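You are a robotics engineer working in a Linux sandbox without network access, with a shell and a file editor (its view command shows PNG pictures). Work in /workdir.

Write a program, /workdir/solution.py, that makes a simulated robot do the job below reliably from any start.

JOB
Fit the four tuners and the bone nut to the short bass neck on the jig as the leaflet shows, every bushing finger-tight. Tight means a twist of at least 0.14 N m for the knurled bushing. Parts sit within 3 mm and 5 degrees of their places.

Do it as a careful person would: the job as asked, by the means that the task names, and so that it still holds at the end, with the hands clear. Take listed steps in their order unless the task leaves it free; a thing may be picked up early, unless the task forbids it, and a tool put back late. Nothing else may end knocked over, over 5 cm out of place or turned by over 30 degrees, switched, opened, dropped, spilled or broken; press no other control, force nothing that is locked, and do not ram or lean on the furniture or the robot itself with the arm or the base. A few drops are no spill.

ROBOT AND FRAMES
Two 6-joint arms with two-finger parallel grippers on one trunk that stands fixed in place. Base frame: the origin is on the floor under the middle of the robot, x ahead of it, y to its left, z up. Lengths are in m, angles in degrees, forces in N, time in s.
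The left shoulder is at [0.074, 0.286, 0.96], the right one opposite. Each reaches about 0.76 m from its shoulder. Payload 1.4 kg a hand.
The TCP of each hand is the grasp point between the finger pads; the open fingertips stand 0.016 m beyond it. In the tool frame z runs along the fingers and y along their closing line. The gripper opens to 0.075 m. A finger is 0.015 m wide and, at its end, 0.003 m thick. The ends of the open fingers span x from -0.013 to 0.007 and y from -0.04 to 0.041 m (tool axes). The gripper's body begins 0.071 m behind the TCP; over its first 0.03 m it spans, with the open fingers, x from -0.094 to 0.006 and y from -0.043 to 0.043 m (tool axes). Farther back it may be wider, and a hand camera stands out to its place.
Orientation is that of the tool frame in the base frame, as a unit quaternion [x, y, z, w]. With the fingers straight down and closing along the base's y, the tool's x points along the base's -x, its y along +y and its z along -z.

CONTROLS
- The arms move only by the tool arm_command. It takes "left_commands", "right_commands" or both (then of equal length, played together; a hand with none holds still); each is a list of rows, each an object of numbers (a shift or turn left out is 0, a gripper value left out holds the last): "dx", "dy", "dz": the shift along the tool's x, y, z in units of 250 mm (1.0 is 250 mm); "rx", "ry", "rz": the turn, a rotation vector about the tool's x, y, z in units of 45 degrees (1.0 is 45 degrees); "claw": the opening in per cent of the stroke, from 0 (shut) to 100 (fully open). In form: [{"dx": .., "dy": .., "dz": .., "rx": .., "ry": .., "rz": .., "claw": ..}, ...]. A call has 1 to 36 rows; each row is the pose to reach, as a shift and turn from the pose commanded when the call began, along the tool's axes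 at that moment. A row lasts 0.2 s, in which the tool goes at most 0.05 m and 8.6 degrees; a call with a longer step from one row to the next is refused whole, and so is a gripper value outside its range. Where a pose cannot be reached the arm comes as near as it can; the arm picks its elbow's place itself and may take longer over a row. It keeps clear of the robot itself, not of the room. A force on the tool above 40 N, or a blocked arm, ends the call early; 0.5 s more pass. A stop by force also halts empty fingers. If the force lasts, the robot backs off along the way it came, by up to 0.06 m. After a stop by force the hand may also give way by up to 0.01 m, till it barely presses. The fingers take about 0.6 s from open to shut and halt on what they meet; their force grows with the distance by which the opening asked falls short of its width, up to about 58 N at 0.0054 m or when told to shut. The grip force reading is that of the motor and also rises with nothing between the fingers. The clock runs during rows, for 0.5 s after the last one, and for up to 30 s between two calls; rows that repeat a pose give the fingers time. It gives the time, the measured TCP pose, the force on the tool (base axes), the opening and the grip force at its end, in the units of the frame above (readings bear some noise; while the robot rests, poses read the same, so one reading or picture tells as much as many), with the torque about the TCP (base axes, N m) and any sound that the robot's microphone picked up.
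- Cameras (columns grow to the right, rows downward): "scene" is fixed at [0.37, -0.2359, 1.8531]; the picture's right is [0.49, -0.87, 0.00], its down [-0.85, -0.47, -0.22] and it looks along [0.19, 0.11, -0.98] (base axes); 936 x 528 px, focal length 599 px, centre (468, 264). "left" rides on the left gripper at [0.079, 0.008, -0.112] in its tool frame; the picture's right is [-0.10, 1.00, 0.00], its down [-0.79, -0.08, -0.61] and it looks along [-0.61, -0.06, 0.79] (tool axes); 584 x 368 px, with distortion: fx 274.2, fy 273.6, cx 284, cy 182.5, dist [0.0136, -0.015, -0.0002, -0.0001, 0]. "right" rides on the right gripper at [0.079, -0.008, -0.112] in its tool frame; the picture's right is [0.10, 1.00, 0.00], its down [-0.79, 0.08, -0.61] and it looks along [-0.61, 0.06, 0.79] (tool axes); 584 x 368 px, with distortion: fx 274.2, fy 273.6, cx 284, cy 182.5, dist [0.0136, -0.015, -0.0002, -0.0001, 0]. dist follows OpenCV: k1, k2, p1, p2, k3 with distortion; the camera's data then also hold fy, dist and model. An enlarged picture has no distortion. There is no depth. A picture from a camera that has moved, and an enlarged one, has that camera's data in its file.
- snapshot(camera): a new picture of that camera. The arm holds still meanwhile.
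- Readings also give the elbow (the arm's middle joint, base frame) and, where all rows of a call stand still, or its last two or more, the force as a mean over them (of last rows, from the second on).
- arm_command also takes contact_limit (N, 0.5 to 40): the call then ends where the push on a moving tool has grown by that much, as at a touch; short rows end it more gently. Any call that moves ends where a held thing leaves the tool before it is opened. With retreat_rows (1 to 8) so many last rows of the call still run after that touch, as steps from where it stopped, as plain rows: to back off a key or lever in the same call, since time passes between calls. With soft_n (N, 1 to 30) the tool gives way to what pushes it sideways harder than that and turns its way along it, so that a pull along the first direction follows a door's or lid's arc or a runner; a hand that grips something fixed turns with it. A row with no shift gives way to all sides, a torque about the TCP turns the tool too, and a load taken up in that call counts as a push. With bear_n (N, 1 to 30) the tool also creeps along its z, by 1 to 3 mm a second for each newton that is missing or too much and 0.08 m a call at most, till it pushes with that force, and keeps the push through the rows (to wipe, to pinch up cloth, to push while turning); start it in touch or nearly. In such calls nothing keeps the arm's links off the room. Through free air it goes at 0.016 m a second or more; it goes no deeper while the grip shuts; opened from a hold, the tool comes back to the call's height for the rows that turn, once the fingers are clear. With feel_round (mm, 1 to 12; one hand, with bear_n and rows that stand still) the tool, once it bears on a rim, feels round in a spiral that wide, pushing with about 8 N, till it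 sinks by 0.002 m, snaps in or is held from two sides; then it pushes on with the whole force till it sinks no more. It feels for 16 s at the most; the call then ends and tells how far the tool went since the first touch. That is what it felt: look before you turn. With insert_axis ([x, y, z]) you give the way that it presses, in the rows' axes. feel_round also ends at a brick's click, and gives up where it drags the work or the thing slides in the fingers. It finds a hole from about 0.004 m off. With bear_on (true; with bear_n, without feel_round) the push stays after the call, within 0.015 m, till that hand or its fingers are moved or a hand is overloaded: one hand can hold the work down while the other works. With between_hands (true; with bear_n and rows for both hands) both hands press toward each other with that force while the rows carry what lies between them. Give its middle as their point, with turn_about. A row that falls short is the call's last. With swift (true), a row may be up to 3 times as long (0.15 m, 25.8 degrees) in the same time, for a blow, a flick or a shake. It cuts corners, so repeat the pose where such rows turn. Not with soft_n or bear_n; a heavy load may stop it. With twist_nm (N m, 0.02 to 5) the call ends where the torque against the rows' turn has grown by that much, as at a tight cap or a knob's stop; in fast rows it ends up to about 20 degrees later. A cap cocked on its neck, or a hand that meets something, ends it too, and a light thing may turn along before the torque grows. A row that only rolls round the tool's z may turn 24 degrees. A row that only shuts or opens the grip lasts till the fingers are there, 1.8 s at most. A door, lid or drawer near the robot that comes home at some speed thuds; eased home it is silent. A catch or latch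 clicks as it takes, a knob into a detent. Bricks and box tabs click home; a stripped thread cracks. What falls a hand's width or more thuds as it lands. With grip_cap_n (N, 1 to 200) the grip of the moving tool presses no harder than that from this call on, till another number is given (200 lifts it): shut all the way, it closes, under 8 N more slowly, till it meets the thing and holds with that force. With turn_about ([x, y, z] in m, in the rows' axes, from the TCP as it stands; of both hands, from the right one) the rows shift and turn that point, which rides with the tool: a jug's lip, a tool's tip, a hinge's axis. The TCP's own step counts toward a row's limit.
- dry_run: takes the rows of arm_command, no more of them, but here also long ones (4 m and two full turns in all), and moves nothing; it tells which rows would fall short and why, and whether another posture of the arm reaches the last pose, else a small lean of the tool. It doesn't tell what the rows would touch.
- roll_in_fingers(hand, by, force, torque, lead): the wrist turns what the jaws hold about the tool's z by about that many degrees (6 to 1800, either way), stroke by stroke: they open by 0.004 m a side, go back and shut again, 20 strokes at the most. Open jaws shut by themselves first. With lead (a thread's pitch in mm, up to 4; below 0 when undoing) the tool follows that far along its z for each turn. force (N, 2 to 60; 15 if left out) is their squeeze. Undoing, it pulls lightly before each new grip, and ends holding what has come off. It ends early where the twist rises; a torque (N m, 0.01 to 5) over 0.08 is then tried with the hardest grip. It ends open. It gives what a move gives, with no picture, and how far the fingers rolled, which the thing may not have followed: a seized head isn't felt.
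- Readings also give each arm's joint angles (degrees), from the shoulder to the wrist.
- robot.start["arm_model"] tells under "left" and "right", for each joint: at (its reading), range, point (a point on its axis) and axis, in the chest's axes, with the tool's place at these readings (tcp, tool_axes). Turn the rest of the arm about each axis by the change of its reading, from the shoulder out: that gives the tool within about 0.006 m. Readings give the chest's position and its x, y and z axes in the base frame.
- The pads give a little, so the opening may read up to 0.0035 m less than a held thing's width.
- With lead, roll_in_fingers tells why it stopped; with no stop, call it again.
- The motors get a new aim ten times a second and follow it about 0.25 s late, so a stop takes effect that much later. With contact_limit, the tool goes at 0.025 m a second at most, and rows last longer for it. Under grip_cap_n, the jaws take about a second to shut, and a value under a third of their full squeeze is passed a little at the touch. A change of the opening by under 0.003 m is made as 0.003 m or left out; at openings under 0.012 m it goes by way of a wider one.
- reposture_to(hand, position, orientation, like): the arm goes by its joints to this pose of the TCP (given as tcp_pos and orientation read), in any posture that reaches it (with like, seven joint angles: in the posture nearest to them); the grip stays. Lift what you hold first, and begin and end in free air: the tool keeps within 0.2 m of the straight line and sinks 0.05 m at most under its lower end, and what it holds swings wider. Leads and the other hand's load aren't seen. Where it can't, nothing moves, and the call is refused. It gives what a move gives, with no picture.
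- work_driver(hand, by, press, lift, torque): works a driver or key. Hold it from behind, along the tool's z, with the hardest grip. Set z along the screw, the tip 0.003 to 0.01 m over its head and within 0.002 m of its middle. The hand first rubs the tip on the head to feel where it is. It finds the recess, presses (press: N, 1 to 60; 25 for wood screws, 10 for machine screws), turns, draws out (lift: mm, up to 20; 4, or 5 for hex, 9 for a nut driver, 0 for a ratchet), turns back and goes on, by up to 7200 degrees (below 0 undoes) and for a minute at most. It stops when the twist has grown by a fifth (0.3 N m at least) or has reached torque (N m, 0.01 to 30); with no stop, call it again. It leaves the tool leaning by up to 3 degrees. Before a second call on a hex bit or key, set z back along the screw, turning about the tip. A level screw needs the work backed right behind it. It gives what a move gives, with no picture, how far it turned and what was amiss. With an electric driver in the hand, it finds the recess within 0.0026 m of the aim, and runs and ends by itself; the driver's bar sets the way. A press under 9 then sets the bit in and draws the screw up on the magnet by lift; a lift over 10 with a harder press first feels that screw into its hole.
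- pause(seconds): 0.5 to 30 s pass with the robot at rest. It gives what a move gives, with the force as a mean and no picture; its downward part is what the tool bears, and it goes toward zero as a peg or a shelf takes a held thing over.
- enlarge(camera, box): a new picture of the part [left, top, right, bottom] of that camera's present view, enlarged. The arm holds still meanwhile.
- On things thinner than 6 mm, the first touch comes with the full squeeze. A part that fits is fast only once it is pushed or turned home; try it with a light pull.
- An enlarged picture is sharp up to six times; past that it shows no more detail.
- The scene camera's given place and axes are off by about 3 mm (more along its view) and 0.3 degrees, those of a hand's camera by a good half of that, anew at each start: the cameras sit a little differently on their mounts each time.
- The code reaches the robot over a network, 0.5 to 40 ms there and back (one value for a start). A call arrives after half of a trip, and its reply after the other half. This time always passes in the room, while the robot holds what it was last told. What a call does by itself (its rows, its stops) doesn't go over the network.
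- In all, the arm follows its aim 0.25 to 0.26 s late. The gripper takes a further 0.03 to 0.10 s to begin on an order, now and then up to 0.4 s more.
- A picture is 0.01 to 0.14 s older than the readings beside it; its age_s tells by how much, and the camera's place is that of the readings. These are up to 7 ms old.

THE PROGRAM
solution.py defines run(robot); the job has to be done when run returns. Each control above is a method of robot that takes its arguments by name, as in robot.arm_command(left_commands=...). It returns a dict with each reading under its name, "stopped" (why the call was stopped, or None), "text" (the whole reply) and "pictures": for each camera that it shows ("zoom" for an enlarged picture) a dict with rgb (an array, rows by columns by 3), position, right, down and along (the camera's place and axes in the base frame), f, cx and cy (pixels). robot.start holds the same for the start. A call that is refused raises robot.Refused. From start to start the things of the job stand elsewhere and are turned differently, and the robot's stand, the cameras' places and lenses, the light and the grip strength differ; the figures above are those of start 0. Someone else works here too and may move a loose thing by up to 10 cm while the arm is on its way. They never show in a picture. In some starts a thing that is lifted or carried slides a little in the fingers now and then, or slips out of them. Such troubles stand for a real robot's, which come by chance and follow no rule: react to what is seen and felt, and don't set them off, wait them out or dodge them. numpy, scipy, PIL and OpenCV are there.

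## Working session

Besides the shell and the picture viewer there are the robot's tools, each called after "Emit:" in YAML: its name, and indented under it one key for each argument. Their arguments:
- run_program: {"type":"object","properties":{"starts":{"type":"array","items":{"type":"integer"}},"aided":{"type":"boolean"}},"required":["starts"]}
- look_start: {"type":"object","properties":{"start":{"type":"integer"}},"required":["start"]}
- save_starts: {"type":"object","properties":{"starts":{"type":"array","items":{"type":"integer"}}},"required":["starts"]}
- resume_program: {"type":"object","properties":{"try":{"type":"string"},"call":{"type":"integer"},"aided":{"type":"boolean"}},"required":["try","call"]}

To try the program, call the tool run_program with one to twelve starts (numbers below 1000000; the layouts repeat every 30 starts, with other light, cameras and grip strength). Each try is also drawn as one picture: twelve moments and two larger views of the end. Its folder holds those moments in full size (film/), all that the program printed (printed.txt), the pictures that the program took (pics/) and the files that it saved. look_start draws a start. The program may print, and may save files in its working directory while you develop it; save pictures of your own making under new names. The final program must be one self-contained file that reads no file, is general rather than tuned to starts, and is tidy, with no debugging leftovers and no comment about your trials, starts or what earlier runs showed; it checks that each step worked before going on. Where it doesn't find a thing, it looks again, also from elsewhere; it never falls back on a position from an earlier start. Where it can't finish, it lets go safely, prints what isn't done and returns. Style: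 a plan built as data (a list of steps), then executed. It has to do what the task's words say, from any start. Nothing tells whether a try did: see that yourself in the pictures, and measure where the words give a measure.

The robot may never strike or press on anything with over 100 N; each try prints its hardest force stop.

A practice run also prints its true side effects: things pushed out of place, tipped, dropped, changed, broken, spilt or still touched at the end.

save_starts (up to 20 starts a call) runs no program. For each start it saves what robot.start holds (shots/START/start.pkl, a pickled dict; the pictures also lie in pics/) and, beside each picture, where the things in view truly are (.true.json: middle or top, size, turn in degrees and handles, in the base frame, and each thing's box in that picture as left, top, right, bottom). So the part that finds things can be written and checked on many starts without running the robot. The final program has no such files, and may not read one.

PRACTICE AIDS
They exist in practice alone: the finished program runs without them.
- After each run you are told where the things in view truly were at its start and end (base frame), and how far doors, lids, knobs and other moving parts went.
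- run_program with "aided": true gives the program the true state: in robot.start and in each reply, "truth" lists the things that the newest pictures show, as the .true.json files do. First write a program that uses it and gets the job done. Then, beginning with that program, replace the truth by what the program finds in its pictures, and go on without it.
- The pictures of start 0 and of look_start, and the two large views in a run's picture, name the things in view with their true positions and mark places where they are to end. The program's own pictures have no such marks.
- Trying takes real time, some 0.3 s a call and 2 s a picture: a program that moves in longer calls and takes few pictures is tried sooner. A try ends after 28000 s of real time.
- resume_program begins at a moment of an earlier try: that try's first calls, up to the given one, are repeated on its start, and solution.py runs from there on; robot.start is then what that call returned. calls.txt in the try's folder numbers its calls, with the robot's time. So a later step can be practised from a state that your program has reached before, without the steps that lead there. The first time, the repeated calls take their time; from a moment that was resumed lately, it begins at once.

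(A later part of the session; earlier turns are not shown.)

View /tmp/m.png

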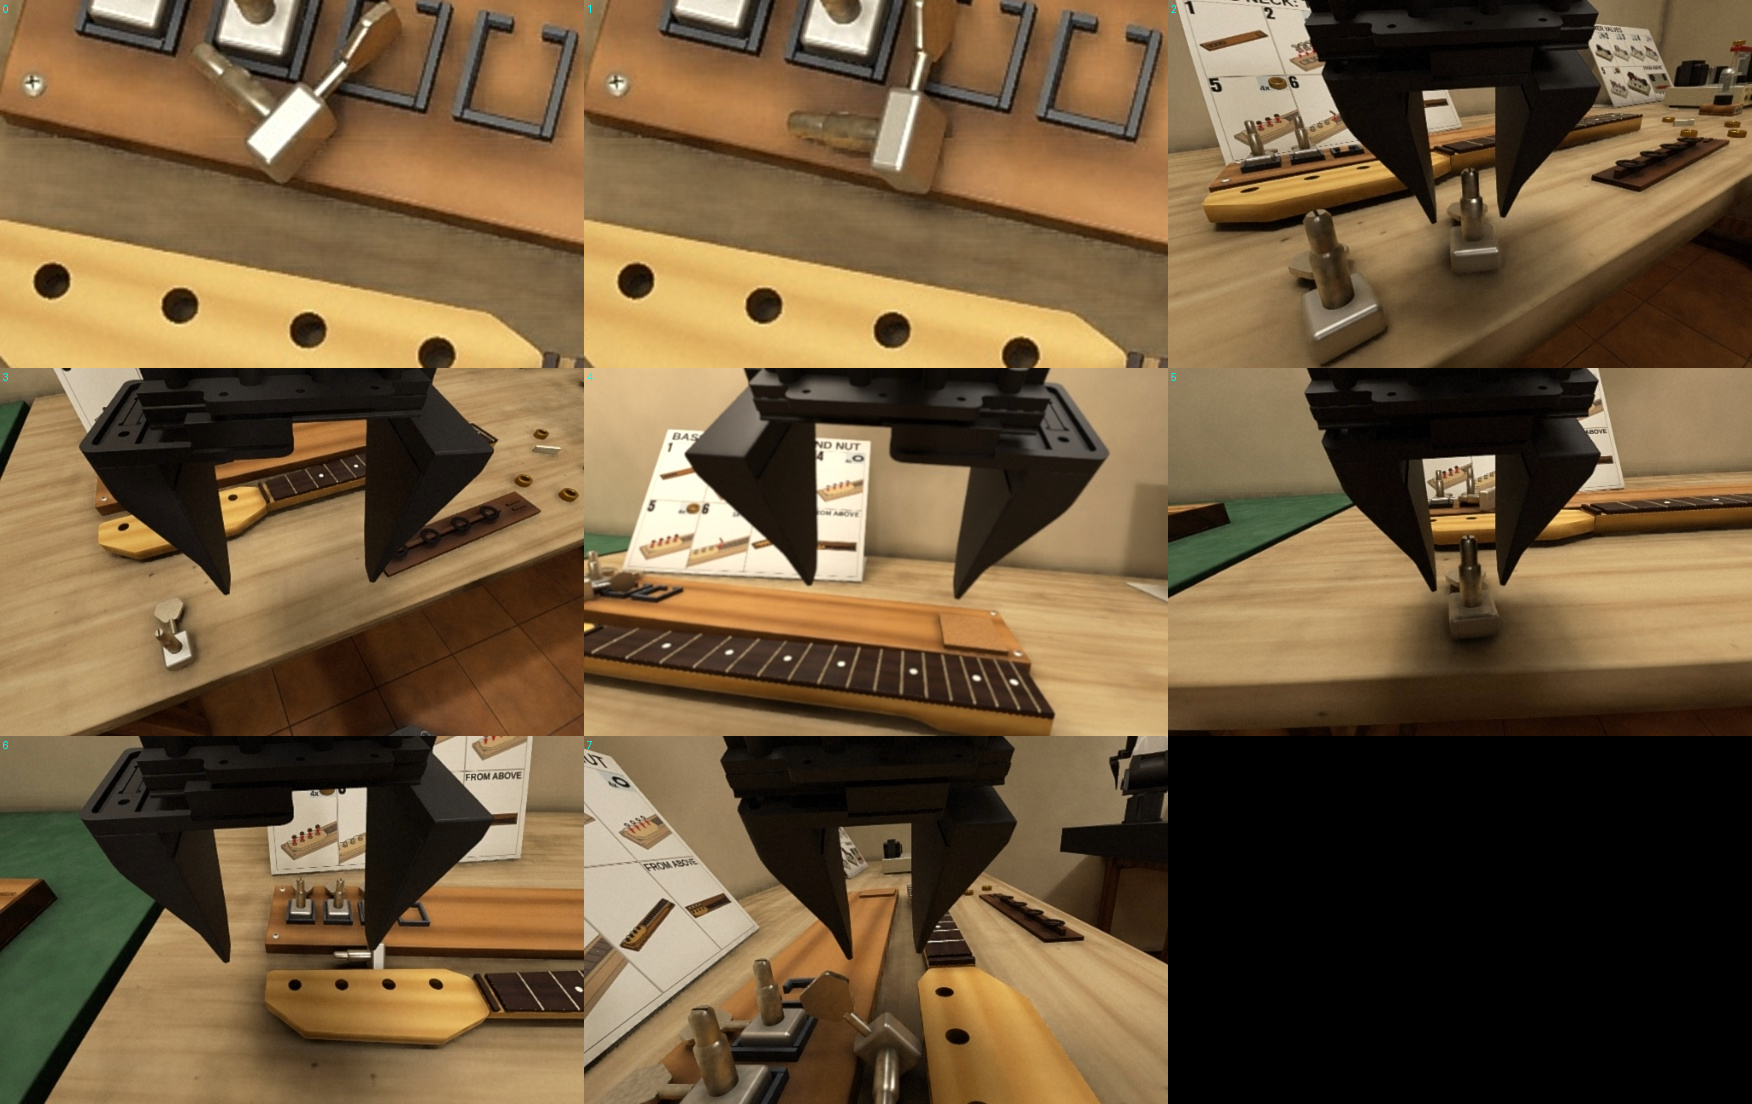

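```bash
cd /workdir; awk '/STEP the nut/{f=1} f' runs/042_start17/log.txt | cut -c1-165 | grep -v "look" | head -130
```

```text
[447 664s] STEP the nut in its slot
[447 664s] LEG nut right 522,-83 y44 l36 -> 443,150 y-0 l36 w 4.8 tilt 0 stage cost 4.7 cpu 0.2
[449 671s]  refit nut [ 0.7 -0.   0.  -0.   0.   0.9] q 0.65 n 51 at [-185.9 -450.5    0. ]
[450 672s]  settle [ 3.2  0.3  4.2  0.5 -0.5  0.8] -> [0.2 0.1 2.4 0.1 0.3 0.1] 1 steps 
[452 674s]  refit nut [0. 0. 0. 0. 0. 0.] q 0.19 n 42 at [-185.9 -450.5    0. ]
[454 676s]  settle [-0.3  2.  -2.2 -0.1  0.4  0. ] -> [-1.  -0.5 -0.8 -0.5 -0.1 -0. ] 2 steps 
[455 679s]  fingers 0.0 -> 3.8  29 N
[458 684s]  refit nut [0. 0. 0. 0. 0. 0.] q 0.15 n 31 at [-267.1 -216.7   18.2]
[458 684s]  refit nut [0. 0. 0. 0. 0. 0.] q 0.17 n 31 at [-267.1 -216.7   18.2]
[460 687s]  settle [ 5.9  1.2 -3.2  0.2 -1.2 -0.9] -> [ 0.2 -0.9  1.4 -0.4  0.1 -0.2] 2 steps 
[461 689s]  press [ -2.9  -4.  -13.7  -1.1   0.9  -0. ] of 13.6 F [-1.0, -2.4, 1.2] part [446.8 150.4  -0.2]
[463 691s]  fingers 19.8 -> 19.8  0 N
[465 694s] LEG nut left 441,150 y0 l44 -> 695,191 y-0 l44 w 4.8 tilt 0.0 last cost 0.9 cpu 0.1
[468 708s]  refit nut [ 0.   0.5  0.  -0.  -0.  -0.7] q 0.67 n 49 at [-265.5 -219.9    0. ]
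[468 708s]  settle [ 2.3  1.1  2.9 -0.3 -0.6 -0.7]
[470 710s]  refit nut [-0.1 -0.5 -0.  -0.  -0.   0. ] q 0.34 n 38 at [-265.5 -220.4    0. ]
[472 713s]  settle [ 2.9  1.2 -2.9 -0.3 -0.4 -0.5] -> [ 0.6  0.5  0.4 -0.2 -0.  -0.2] 2 steps 
[473 716s]  fingers 0.0 -> 3.8  30 N
[476 720s]  refit nut [0. 0. 0. 0. 0. 0.] q 0.21 n 28 at [ -11.1 -176.4   77.7]
[476 720s]  refit nut [0. 0. 0. 0. 0. 0.] q 0.20 n 27 at [ -11.1 -176.4   77.7]
[480 725s]  settle [  5.6  -4.6 -18.7  -0.1  -1.2  -0.6] -> [-0.  -0.1 -0.4  0.5  0.2  0.3] 4 steps 
[481 725s]  refit nut [-0.  -0.  -0.5 -0.  -0.2  0. ] q 0.40 n 28 at [  -9.6 -179.8   58.2]
[483 728s]  settle [ 0.1 -0.5  0.8  0.6  0.4  0.4] -> [ 0.1 -0.4  0.9  0.8  0.4  0.1] 2 steps 
[484 728s]  refit nut [-0.  -0.  -0.1 -0.  -0.   0. ] q 0.40 n 28 at [  -9.9 -179.7   57.8]
[484 728s]  settle [ 0.2 -0.5  1.2  0.8  0.5  0.1]
[485 730s]  press [-1.6 -0.4 -6.2  0.1  0.5 -0.1] of 9.8 F [0.1, 0.6, 2.1] part [700.7 190.5  51.6]
[486 730s]  refit nut [-0.   0.1 -0.   0.2  0.  -0. ] q 0.62 n 28 at [ -11.3 -179.7   52.1]
[488 732s]  refit nut [-0.   0.1  0.   0.1  0.   0. ] q 0.63 n 28 at [ -10.8 -179.2   52.1]
[490 734s]  refit nut [-0.   0.  -0.   0.1 -0.   0. ] q 0.57 n 27 at [ -12.6 -179.2   56.5]
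[492 736s]  settle [ 2.6 -0.3  2.5  0.4 -0.1  0.2] -> [ 0.2  0.4 -0.4  0.4  0.5  0.3] 2 steps 
[493 736s]  refit nut [-0.  -0.1  0.  -0.  -0.   0. ] q 0.33 n 27 at [  -9.3 -179.9   60. ]
[493 736s]  settle [ 0.1  0.3 -1.   0.5  0.5  0.3]
[494 739s]  press [-1.1  0.4 -7.6  0.1  0.5  0. ] of 12.0 F [-3.7, 0.8, 2.5] part [701.7 191.1  52.4]
[495 739s]  refit nut [-0.   0.1  0.   0.1  0.  -0. ] q 0.65 n 27 at [ -10.4 -179.5   52.5]
[497 740s]  refit nut [-0.   0.   0.   0.1  0.  -0. ] q 0.65 n 27 at [ -10.2 -179.5   52.3]
[499 742s]  refit nut [-0.   0.  -0.   0.1  0.   0. ] q 0.66 n 27 at [ -12.2 -179.2   54.7]
[500 743s]  settle [ 1.8 -1.6  4.3  0.1  0.   0.3] -> [-0.1 -0.4 -0.5  1.   0.4 -0.6] 1 steps 
[501 743s]  refit nut [-0.  -0.1  0.  -0.1 -0.  -0. ] q 0.32 n 28 at [  -9.3 -180.8   59.3]
[501 743s]  settle [-0.  -0.2 -0.3  1.1  0.4 -0.6]
[502 746s]  press [-2.3  0.8 -7.7  0.2  0.7  0. ] of 11.3 F [-3.6, 2.3, 2.4] part [700.4 190.7  51.5]
[503 746s]  refit nut [-0.  -0.   0.1 -0.   0.  -0. ] q 0.42 n 28 at [ -11.5 -180.3   52.1]
[505 747s]  refit nut [-0. -0.  0. -0.  0. -0.] q 0.41 n 28 at [ -10.3 -180.7   52.2]
[507 749s]  refit nut [0. 0. 0. 0. 0. 0.] q 0.25 n 28 at [  -7.9 -181.    66.1]
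[507 749s]  refit nut [0. 0. 0. 0. 0. 0.] q 0.34 n 33 at [  -7.9 -181.    66.1]
[510 752s]  settle [ 0.1  0.7 -7.1  1.2  0.4 -0.6] -> [ 0.3 -0.1  0.2  0.7  0.5 -0.1] 3 steps 
[511 752s]  refit nut [-0.  0. -0. -0. -0.  0.] q 0.34 n 28 at [  -9.7 -180.    59. ]
[511 752s]  settle [ 0.4  0.   0.   0.7  0.5 -0.1]
[512 755s]  press [-3.  -0.1 -6.8  0.1  0.7 -0.1] of 11.0 F [-1.6, 0.5, 2.4] part [699.3 190.6  52.1]
[513 755s]  refit nut [-0.   0.1 -0.   0.2  0.   0. ] q 0.61 n 28 at [ -12.9 -179.7   52.4]
[515 756s]  refit nut [-0.   0.1  0.   0.1  0.  -0. ] q 0.65 n 27 at [ -11.6 -179.6   52.2]
[517 758s]  refit nut [-0.  -0.1 -0.  -0.   0.   0. ] q 0.45 n 28 at [ -12.4 -179.8   57.4]
[519 761s]  settle [ 2.7 -0.7  1.6  0.4  0.2 -0. ] -> [-0.9 -0.1 -0.5  0.6  1.  -0.1] 2 steps 
[520 761s]  refit nut [-0.  -0.1  0.  -0.1  0.  -0. ] q 0.30 n 28 at [  -8.2 -180.6   59.8]
[520 761s]  settle [-0.9 -0.1 -0.8  0.7  1.  -0.1]
[521 763s]  press [-2.5  0.1 -7.2  0.1  0.7 -0. ] of 11.8 F [-0.7, 0.0, 2.7] part [701.3 190.2  52.5]
[522 763s]  refit nut [-0. -0.  0. -0.  0.  0.] q 0.46 n 28 at [ -10.9 -180.2   52.6]
[524 765s]  refit nut [-0.   0.1 -0.   0.1  0.  -0. ] q 0.64 n 28 at [ -10.1 -179.7   52.1]
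[526 766s]  refit nut [-0. -0.  0. -0.  0.  0.] q 0.30 n 28 at [  -9.7 -180.4   62.9]
[527 768s]  settle [ 1.2  1.2 -3.9  0.6  0.8 -0.1] -> [ 0.9  0.2 -1.   0.4  1.2  0.1] 1 steps 
[528 768s]  refit nut [ 0.  0.  0. -0.  0. -0.] q 0.36 n 27 at [ -10.  -179.5   60.1]
[528 768s]  settle [ 0.9  0.4 -1.1  0.4  1.1  0.1]
[529 770s]  press [-2.9 -0.  -8.   0.1  0.7 -0.1] of 12.1 F [-3.4, 0.5, 2.4] part [699.1 191.2  52. ]
[530 770s]  refit nut [-0.   0.1  0.   0.1  0.  -0. ] q 0.64 n 27 at [ -13.  -179.3   52.4]
[532 772s]  refit nut [-0.  -0.   0.   0.1  0.  -0. ] q 0.62 n 27 at [  -9.9 -179.8   52.5]
[534 773s]  refit nut [0. 0. 0. 0. 0. 0.] q 0.25 n 27 at [  -8.8 -180.    63.4]
[534 773s]  refit nut [0. 0. 0. 0. 0. 0.] q 0.35 n 29 at [  -8.8 -180.    63.4]
[539 779s]  settle [ 0.4 -1.8 -4.4  0.2  1.3  0.2] -> [ 0.3 -0.2  0.1  0.5  0.9  0.1] 5 steps 
[540 779s]  refit nut [-0.  -0.1  0.1 -0.1  0.  -0. ] q 0.36 n 29 at [  -9.8 -181.2   58.8]
[540 779s]  settle [ 0.4 -0.4  0.2  0.6  0.9  0.1]
[541 782s]  press [-1.4  0.5 -6.7  0.1  0.6  0. ] of 10.8 F [-3.0, 1.5, 2.7] part [700.9 190.   52. ]
[542 782s]  refit nut [-0.  -0.  -0.  -0.1  0.  -0. ] q 0.41 n 29 at [ -11.2 -180.7   52.4]
[544 783s]  refit nut [-0. -0. -0. -0.  0. -0.] q 0.40 n 28 at [  -9.6 -180.9   52.3]
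[545 785s] PRINT the nut in its slot: the nut does not go into its place
[547 788s]  refit nut [0. 0. 0. 0. 0. 0.] q 0.24 n 28 at [-266.2 -219.5   18.2]
[547 788s]  refit nut [0. 0. 0. 0. 0. 0.] q 0.26 n 27 at [-266.2 -219.5   18.2]
[548 790s]  settle [ 8.9 -5.1 -3.2 -1.4 -2.3  0.2] -> [ 0.5 -0.7 -1.6 -0.2 -0.2  0. ] 1 steps 
[549 792s]  press [ -6.6   3.2 -15.8   1.    2.   -0.1] of 16.6 F [-0.9, 0.5, 2.5] part [446.4 150.8   0.6]
[551 794s]  fingers 19.8 -> 19.8  0 N
[555 804s]  accept nut [-3.6 -2.7 -0.   0.   0.   0. ] False
[555 804s] ABOVE nut False q 0.51 n 83
[564 804s] SURVEY [('nut', 1), ('rest', 1)]
[564 804s] LEG nut left 691,188 y0 l44 -> 695,191 y-0 l44 w 4.8 tilt 0.0 last cost 0.9 cpu 0.1
[566 812s]  refit nut [-0.   2.6 -0.  -0.   0.  -0.4] q 0.60 n 34 at [ -15.6 -180.1   48. ]
[567 813s]  settle [ 2.6  5.   4.7 -0.2 -0.5 -0. ] -> [-0.4 -0.4 -4.9  0.2  0.3 -0. ] 1 steps 
[569 815s]  refit nut [-0.2  0.5 -0.  -0.  -0.  -0.4] q 0.49 n 32 at [ -15.8 -179.6   48. ]
[570 817s]  settle [ 1.6 -1.7 -1.7  0.2 -0.1 -0.4] -> [-1.1 -0.2  0.1  0.4  0.9  0.1] 1 steps 
[571 819s]  fingers 0.0 -> 0.0  40 N
[571 819s] PRINT the nut in its slot: the fingers missed the nut
[573 822s]  fingers 12.0 -> 12.0  0 N
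[577 831s]  accept nut [-3.6 -3.  -0.  -0.  -0.   0.9] False
[577 831s] ABOVE nut False q 0.57 n 83
[586 831s] SURVEY [('nut', 1), ('rest', 1)]
[586 831s] LEG nut left 688,188 y1 l64 -> 692,191 y-0 l64 w 4.8 tilt 0.0 last cost 2.6 cpu 0.1
[588 839s]  refit nut [ 0.   3.   0.  -0.   0.  -1.8] q 0.54 n 34 at [ -15.5 -180.    48. ]
[588 839s]  settle [ 2.   0.8  4.7 -0.1 -0.7 -1.9]
[590 842s]  refit nut [-0.   0.1 -0.   0.  -0.  -0.1] q 0.40 n 17 at [ -15.6 -179.8   48. ]
[594 847s]  settle [ 0.5  0.6 -2.7 -0.3 -0.8 -2.3] -> [ 0.2 -0.2 -0.7  0.6  0.   0.9] 4 steps 
[595 849s]  fingers 0.0 -> 0.0  34 N
[595 849s] PRINT the nut in its slot: the fingers missed the nut
[597 852s]  fingers 12.0 -> 12.0  0 N
[601 861s]  accept nut [-3.6 -2.7 -0.   0.   0.   0.1] False
[601 861s] ABOVE nut False q 0.52 n 83
[610 861s] SURVEY [('nut', 1), ('rest', 1)]
[610 861s] LEG nut left 692,188 y0 l40 -> 695,191 y-0 l40 w 4.8 tilt 0.0 last cost 6.6 cpu 0.1
[612 870s]  refit nut [-0.2  3.1 -0.  -0.   0.  -0.5] q 0.67 n 39 at [ -15.8 -179.6   48. ]
[613 872s]  settle [ 4.1  1.4  6.3  0.1 -0.7 -0.6] -> [ 1.8 -0.   4.3 -0.4 -0.  -0.6] 1 steps 
[615 873s]  refit nut [ 0.3  0.3  0.  -0.   0.  -0. ] q 0.52 n 35 at [ -15.5 -179.3   48. ]
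[618 877s]  settle [ 4.4 -0.3 -2.4 -0.3 -0.  -0.5] -> [ 1.   0.   0.4 -0.2  0.9  0.1] 3 steps 
[619 880s]  fingers 0.0 -> 0.0  33 N
[619 880s] PRINT the nut in its slot: the fingers missed the nut
[621 883s]  fingers 12.0 -> 12.0  0 N
[625 892s]  accept nut [-3.6 -2.7 -0.   0.   0.   0. ] False
[625 892s] ABOVE nut False q 0.50 n 83
[634 892s] SURVEY [('nut', 1), ('rest', 1)]
[634 892s] LEG nut left 688,188 y0 l64 -> 692,191 y-0 l64 w 4.8 tilt 0.0 last cost 8.9 cpu 0.1
[636 900s]  refit nut [-0.1  3.  -0.  -0.   0.  -1.3] q 0.58 n 37 at [ -15.7 -179.7   48. ]
[636 900s]  settle [ 2.   2.4  3.1 -0.3 -0.6 -1.3]
[638 902s]  refit nut [-0.   0.1 -0.   0.  -0.  -0.1] q 0.44 n 17 at [ -15.7 -179.6   48. ]
[640 905s]  settle [ 0.5  2.3 -4.5 -0.4 -0.6 -1.7] -> [ 1.  -0.4 -0.3 -0.4 -1.3 -0.3] 2 steps 
[641 908s]  fingers 0.0 -> 0.0  34 N
[641 908s] PRINT the nut in its slot: the fingers missed the nut
[643 910s]  fingers 12.0 -> 12.0  0 N
[647 919s]  accept nut [-3.6 -2.7 -0.   0.   0.   0. ] False
[647 919s] ABOVE nut False q 0.51 n 83
[656 919s] SURVEY [('nut', 1), ('rest', 1)]
[656 919s] LEG nut left 692,188 y-0 l40 -> 695,191 y-0 l40 w 4.8 tilt 0.0 last cost 13.0 cpu 0.1
[658 928s]  refit nut [ 0.2  3.1  0.  -0.  -0.  -0.5] q 0.66 n 41 at [ -15.4 -179.6   48. ]
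[658 928s]  settle [ 2.1  0.3  3.8 -0.1 -0.8 -0.4]
[660 930s]  refit nut [ 0.   0.2 -0.  -0.  -0.   0.2] q 0.43 n 37 at [ -15.4 -179.4   48. ]
[662 932s]  settle [ 1.   0.9 -8.3  0.2  0.1  0.1] -> [ 0.7 -0.7  0.1 -0.3  0.  -0.3] 2 steps 
```

```bash
cd /workdir; wc -l src/*; cat src/00_head.py src/10_shapes.py
```

```text
   93 src/00_head.py
  243 src/10_shapes.py
  263 src/20_vision.py
  365 src/30_arm.py
  254 src/40_cell.py
  164 src/50_grips.py
  233 src/60_moves.py
  121 src/65_neck.py
  148 src/70_rings.py
   56 src/90_plan.py
 1940 total
"""Fits four tuners, their washers and bushings, and the bone nut to a bass neck on its jig.

The parts are found by laying edge models over the pictures.  The same models tell where the
hands truly are, and a filter learns from this how the arms depart from their readings.
The jig stands too far off for an upright hand, so the hands work leaning forward.
"""
import collections
import contextlib
import dataclasses
import functools
import itertools

import cv2
import numpy as np
from scipy.spatial import ConvexHull, cKDTree
from scipy.spatial.transform import Rotation

MM = 0.001
DEG = np.pi / 180
BENCH = 0.74


class Setback(Exception):
    """A step did not do what it should."""


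class Halt(Setback):
    """A move was ended early."""


# ---------------------------------------------------------------- poses (4 x 4 matrices)

def shift(x=0.0, y=0.0, z=0.0):
    pose = np.eye(4)
    pose[:3, 3] = x, y, z
    return pose


def turn(axis, degrees):
    i, j = {"x": (1, 2), "y": (2, 0), "z": (0, 1)}[axis]
    pose = np.eye(4)
    pose[i, i] = pose[j, j] = np.cos(degrees * DEG)
    pose[j, i] = np.sin(degrees * DEG)
    pose[i, j] = -pose[j, i]
    return pose


def inverse(pose):
    out = np.eye(4)
    out[:3, :3] = pose[:3, :3].T
    out[:3, 3] = -pose[:3, :3].T @ pose[:3, 3]
    return out


def apply(pose, points):
    return np.asarray(points, float) @ pose[:3, :3].T + pose[:3, 3]


def motion(twist, pivot):
    """The move that turns by twist[3:] about the pivot and shifts by twist[:3]; one for each twist."""
    pose = np.tile(np.eye(4), twist.shape[:-1] + (1, 1))
    pose[..., :3, :3] = Rotation.from_rotvec(twist[..., 3:]).as_matrix()
    pose[..., :3, 3] = twist[..., :3] + pivot - pose[..., :3, :3] @ pivot
    return pose


def gap(pose, other):
    """The shift and the rotation vector, in base axes, that lead from other to pose."""
    spin = Rotation.from_matrix(pose[:3, :3] @ other[:3, :3].T).as_rotvec()
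    return np.r_[pose[:3, 3] - other[:3, 3], spin]


def heading(pose):
    return np.arctan2(pose[1, 0], pose[0, 0]) / DEG


def slant(pose):
    return np.arccos(np.clip(pose[2, 2], -1, 1)) / DEG


def wrap(degrees, period=360):
    return (degrees + period / 2) % period - period / 2


def standing(x, y, yaw=0.0, height=0.0):
    return shift(x, y, BENCH + height) @ turn("z", yaw)


def spread(xy, z, tilt, yaw):
    """Standard deviations of a pose, from millimetres and degrees."""
    return np.array([xy * MM, xy * MM, z * MM, tilt * DEG, tilt * DEG, yaw * DEG]) + 1e-7


# ---------------------------------------------------------------- shapes (in mm)

WALL, WOOD, CHERRY, CORK = (150, 135, 105), (175, 143, 97), (170, 110, 60), (160, 110, 62)
MAPLE, ROSEWOOD, WALNUT = (212, 160, 66), (62, 50, 50), (95, 62, 48)
BLACK, GRAPHITE, SLATE, SHADOW = (28, 28, 28), (35, 35, 35), (55, 58, 60), (55, 35, 18)
BONE, STEEL, BRASS, BRONZE, MIRROR = (240, 235, 212), (185, 178, 162), (235, 190, 50), (150, 95, 20), None


class Solid:
    """A convex piece of a thing: its face planes, its edges, points on its skin and its colour.

    traced tells which edges are looked for in pictures: "all", "upper" or "none".
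    """

    def __init__(self, corners, colour, traced="all"):
        corners = np.asarray(corners, float) * MM
        hull = ConvexHull(corners)
        self.planes, face = np.unique(np.round(hull.equations, 7), axis=0, return_inverse=True)
        self.corners, self.colour = corners[hull.vertices], colour
        self.triangles = corners[hull.simplices]
        ends, faces = [], []
        for i, simplex in enumerate(hull.simplices):
            for k, j in enumerate(hull.neighbors[i]):
                underneath = min(self.planes[face[i], 2], self.planes[face[j], 2]) < -0.9
                wanted = traced == "all" or (traced == "upper" and not underneath)
                if i < j and face[i] != face[j] and wanted:
                    a, b = corners[np.delete(simplex, k)]
                    cuts = np.linspace(a, b, int(np.linalg.norm(b - a) / 0.02) + 2)
                    ends += zip(cuts, cuts[1:])
                    faces += [(face[i], face[j])] * (len(cuts) - 1)
        self.ends, self.faces = np.reshape(ends, (-1, 2, 3)), np.array(faces, int).reshape(-1, 2)
        normals = self.planes[self.faces, :3]
        self.sharp = (normals[:, 0] * normals[:, 1]).sum(1) < 0.5

    @functools.lru_cache(None)
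    def skin(self, spacing):
        points = [self.corners]
        for triangle in self.triangles:
            tip = np.linalg.norm(np.roll(triangle, 1, 0) - np.roll(triangle, -1, 0), axis=1).argmin()
            a, b, c = np.roll(triangle, -tip, 0)
            length = max(np.linalg.norm(b - a), np.linalg.norm(c - a))
            for share in np.linspace(0, 1, int(length / spacing) + 2)[1:]:
                count = int(share * np.linalg.norm(c - b) / spacing) + 2
                points.append(np.linspace(a + share * (b - a), a + share * (c - a), count))
        points = np.concatenate(points)
        return points[np.unique(np.round(points / (0.7 * spacing)), axis=0, return_index=True)[1]]


def prism(outline, low, high, colour, traced="all"):
    return Solid([(x, y, z) for x, y in outline for z in (low, high)], colour, traced)


def box(xs, ys, zs, colour, traced="all"):
    return Solid(list(itertools.product(xs, ys, zs)), colour, traced)


def lathe(profile, colour, x=0.0, y=0.0, sides=24, traced="all"):
    """A round piece with an upright axis, from (diameter, height) pairs."""
    angles = np.arange(sides) * 2 * np.pi / sides
    return Solid([(x + d / 2 * np.cos(a), y + d / 2 * np.sin(a), z)
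                  for d, z in profile for a in angles], colour, traced)


def spot(diameter, z, colour, x=0.0, y=0.0, sides=24):
    return lathe([(diameter, z), (diameter, z + 0.06)], colour, x, y, sides)


PITCH = 45.0
BOARD, RIM, CORK_TOP = 18.0, 25.0, 24.0
CASE, THREAD_TOP, POST_TOP = 14.0, 38.0, 52.0
HEAD_BACK, HEAD_FACE, SLOT_FLOOR, FRETBOARD = 8.0, 22.0, 24.0, 29.0
NECK_AXIS, SLOT, NECK_END = -12.0, -180.0, -554.5
RIDGE, SEAT_PITCH, WASHER_THICK, BUSHING_HIGH, NUT_HIGH = 15.0, 48.0, 2.0, 9.0, 10.5


def half_width(y):
    return 19.0 + 9.0 * (y - SLOT) / (NECK_END - SLOT)


def jig_shape():
    """The origin is on the bench under the first pocket; the pockets follow along -y."""
    solids = [box((-52.2, 62.6), (40.0, -569.2), (0, BOARD), CHERRY),
              box((-47.0, 23.0), (-490.0, -549.5), (BOARD, CORK_TOP), CORK)]
    for x, y in itertools.product((-40.7, 50.6), (28.1, -560.3)):
        solids.append(lathe([(7.4, BOARD), (4.4, BOARD + 1.5)], STEEL, x, y, 12))
    for y in -PITCH * np.arange(4):
        high = (BOARD, RIM)
        solids.append(box((-19.5, -16.0), (y - 17.4, y + 17.4), high, SLATE))
        for side in (-1, 1):
            solids.append(box((-19.5, 19.5), (y + side * 13.5, y + side * 17.4), high, SLATE))
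            solids.append(box((16.0, 19.5), (y + side * 5.5, y + side * 17.4), high, SLATE))
    return solids


def neck_shape():
    """The origin is under the first hole, level with the back of the heel."""
    def strip(start, end):
        return [(NECK_AXIS + side * half_width(y), y) for y in (start, end) for side in (-1, 1)]

    head = [(17.8, 23.8), (13.8, 27.8), (-15.9, 27.8), (-46.0, -9.9), (-52.0, -124.8),
            (-31.0, -172.0), (7.0, -172.0), (17.8, -150.0)]
    back = [(NECK_AXIS + half_width(y) * np.cos(a), y, SLOT_FLOOR - 22 * np.sin(a))
            for y in (-172.0, -470.0) for a in np.linspace(0, np.pi, 9)]
    solids = [prism(head, HEAD_BACK, HEAD_FACE, MAPLE, "upper"),
              prism(strip(SLOT - 3, NECK_END), SLOT_FLOOR, FRETBOARD, ROSEWOOD),
              prism(strip(SLOT + 3, SLOT + 8), SLOT_FLOOR, FRETBOARD, ROSEWOOD),
              Solid(back, MAPLE, "none"),
              prism(strip(-470.0, NECK_END), 0, SLOT_FLOOR, MAPLE, "none")]
    solids += [spot(13.0, HEAD_FACE, SHADOW, 0, -PITCH * i) for i in range(4)]
    frets = SLOT - 583.2 * (1 - 0.5 ** (np.arange(18) / 12))
    solids += [spot(5.5, FRETBOARD, BONE, NECK_AXIS, frets[i - 1:i + 1].mean(), 12)
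               for i in (3, 5, 7, 9, 12, 15, 17)]
    return solids


def tuner_shape(dull, key_colour):
    """The origin is under the post; the key points along x.  The lid shines, but for a dull margin."""
    def rounded(*corners):
        return [(sx * (15.0 - a), sy * (12.9 - b), z) for sx in (-1, 1) for sy in (-1, 1) for a, b, z in corners]

    key = [(x, side * y) for x, y in ((30.6, 5.9), (44.3, 14.7), (55.0, 9.8)) for side in (-1, 1)]
    return [Solid(rounded((2, 2, 0), (0, 2, 2), (2, 0, 2), (0, 2, CASE - 1.3), (2, 0, CASE - 1.3)), MIRROR),
            Solid(rounded((dull, 2, CASE - 1.3), (2, dull, CASE - 1.3), (2, 2, CASE)), (225, 222, 212)),
            Solid(rounded(*[(a, b, CASE - z) for a, b in ((-0.05, 2), (2, -0.05)) for z in (1.3, 3.5)]), STEEL, "none"),
            prism(key, 8.2, 11.7, key_colour, "upper"), box((15, 31), (-2.2, 2.2), (7.8, 12), STEEL, "none"),
            lathe([(11.8, CASE), (11.8, THREAD_TOP - 1.5), (9, THREAD_TOP)], MIRROR),
            lathe([(9, THREAD_TOP), (9, POST_TOP - 2.5), (6.2, POST_TOP)], MIRROR),
            spot(6.2, POST_TOP, STEEL, sides=16)]


def rest_shape():
    """The origin is on the bench under the first washer; the others follow along -y."""
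    return [box((-21.8, 21.8), (24.5, -224.5), (0, 6), WALNUT),
            box((-3, 3), (21, -165), (6, RIDGE), WALNUT, "none"),
            box((-7, 7), (-186, -210), (6, 11), WALNUT, "none")]


def surroundings_shape():
    """What the hands keep out of, in the jig's frame: the leaflet behind it and the next workplace."""
    return [box((85, 400), (-1500, 600), (0, 250), WALL, "none"),
            box((-160, 400), (-1500, -940), (0, 200), WALL, "none"),
            box((-178, -106), (-896, -824), (0, 26), WALL, "none"),
            lathe([(48, 0), (48, 105)], WALL, -142, -860, 12, "none")]


def ring_shape(outer, high, colour):
    return [lathe([(outer - 1.6, 0), (outer, 0.8), (outer, high - 0.6), (outer - 1, high - 0.1)], colour, sides=32)]


def finger_shape(side):
    """In tool axes, with the pad at y = 0; from its end back to the slide."""
    sections = [[(x, side * y, z) for x in (back, 6.0) for y in (0, thick)]
                for back, thick, z in ((-5.9, 2.9, 14.3), (-26.2, 7.5, -12.3), (-50.0, 26.1, -58.2))]
    return [Solid(sections[0] + sections[1], BLACK), Solid(sections[1] + sections[2], BLACK)]


SHAPES = {
    "jig": jig_shape(),
    "neck": neck_shape(),
    "tuner": tuner_shape(0.1, STEEL),
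    "tuner from above": tuner_shape(1.7, MIRROR),
    "rest": rest_shape(),
    "washer": ring_shape(24, WASHER_THICK, GRAPHITE) + [spot(13.3, WASHER_THICK, WALNUT)],
    "bushing": ring_shape(20.3, BUSHING_HIGH, BRONZE) + [spot(19.8, BUSHING_HIGH - 0.1, BRASS),
                                                         spot(13.6, BUSHING_HIGH, (85, 62, 35))],
    "nut": [box((-19, 19), (-2.4, 2.4), (0, NUT_HIGH), BONE)],
    "bench": [box((-500, 700), (-1500, 1500), (-30, 0), WOOD, "none")],
    "surroundings": surroundings_shape(),
    "finger+": finger_shape(1),
    "finger-": finger_shape(-1),
    "palm": [box((-94, 6), (-48, 48), (-101, -58), BLACK, "none"),
             box((-76, -12), (-32, 32), (-200, -101), BLACK, "none")],
    "camera": [box((62, 96), (-25, 25), (-132, -100), BLACK, "none"),
               box((-12, 70), (-6, 6), (-135, -112), BLACK, "none")],
}


class Thing:
    """A shape at a pose."""

    def __init__(self, kind, pose):
        self.kind, self.pose, self.solids = kind, pose, SHAPES[kind]

    @property
    def place(self):
        return self.pose[:3, 3]

    def moved(self, move):
        return Thing(self.kind, move @ self.pose)

    def skin(self, spacing=0.004):
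        return apply(self.pose, np.concatenate([solid.skin(spacing) for solid in self.solids]))


GROUND = Thing("bench", standing(0.6, 0))


def hand_parts(pose, width):
    return [Thing("finger+", pose @ shift(y=width / 2)), Thing("finger-", pose @ shift(y=-width / 2)),
            Thing("palm", pose)]


@functools.lru_cache(None)
def hand_skin(width):
    parts = hand_parts(np.eye(4), width) + [Thing("camera", np.eye(4))]
    return np.concatenate([part.skin(0.003 if "finger" in part.kind else 0.008) for part in parts])


class Relief:
    """How high the things stand over each square millimetre of the bench, with a margin round them."""

    CORNER, SIZE = np.array([0.0, -0.9]), np.array([1000, 1800])

    def __init__(self, things, margin):
        heights = np.zeros(self.SIZE, np.float32)
        solids = [apply(thing.pose, solid.corners) for thing in things for solid in thing.solids]
        for corners in sorted(solids, key=lambda corners: corners[:, 2].max()):
            outline = cv2.convexHull(self.cells(corners)[:, ::-1].copy())
            cv2.fillConvexPoly(heights, outline, float(corners[:, 2].max() - BENCH))
        disc = cv2.getStructuringElement(cv2.MORPH_ELLIPSE, (2 * round(margin / MM) + 1,) * 2)
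        self.heights = cv2.dilate(heights, disc)

    def cells(self, points):
        return np.clip(np.round((points[:, :2] - self.CORNER) / MM), 0, self.SIZE - 1).astype(np.int32)

    def under(self, points):
        return BENCH + self.heights[tuple(self.cells(points).T)].astype(float)

    def headroom(self, points):
        return (points[:, 2] - self.under(points)).min()

    def lay(self, thing):
        """The pose in which a thing with a flat base comes to rest at its place, level or leaning."""
        pose = standing(*thing.place[:2], heading(thing.pose))
        base = Thing(thing.kind, pose).skin(0.002)
        base = base[base[:, 2] < BENCH + MM]
        props = np.c_[base[:, :2] - pose[:2, 3], self.under(base) - BENCH]
        planes = ConvexHull(np.vstack([props, (0, 0, -1)])).equations
        plane = min(planes[planes[:, 2] > 0.01], key=lambda plane: -plane[3] / plane[2])
        tilt = np.cross((0, 0, 1), plane[:3]) / np.sinc(np.arccos(min(plane[2], 1)) / np.pi)
        return motion(np.r_[0, 0, -plane[3] / plane[2], tilt], pose[:3, 3]) @ pose
```

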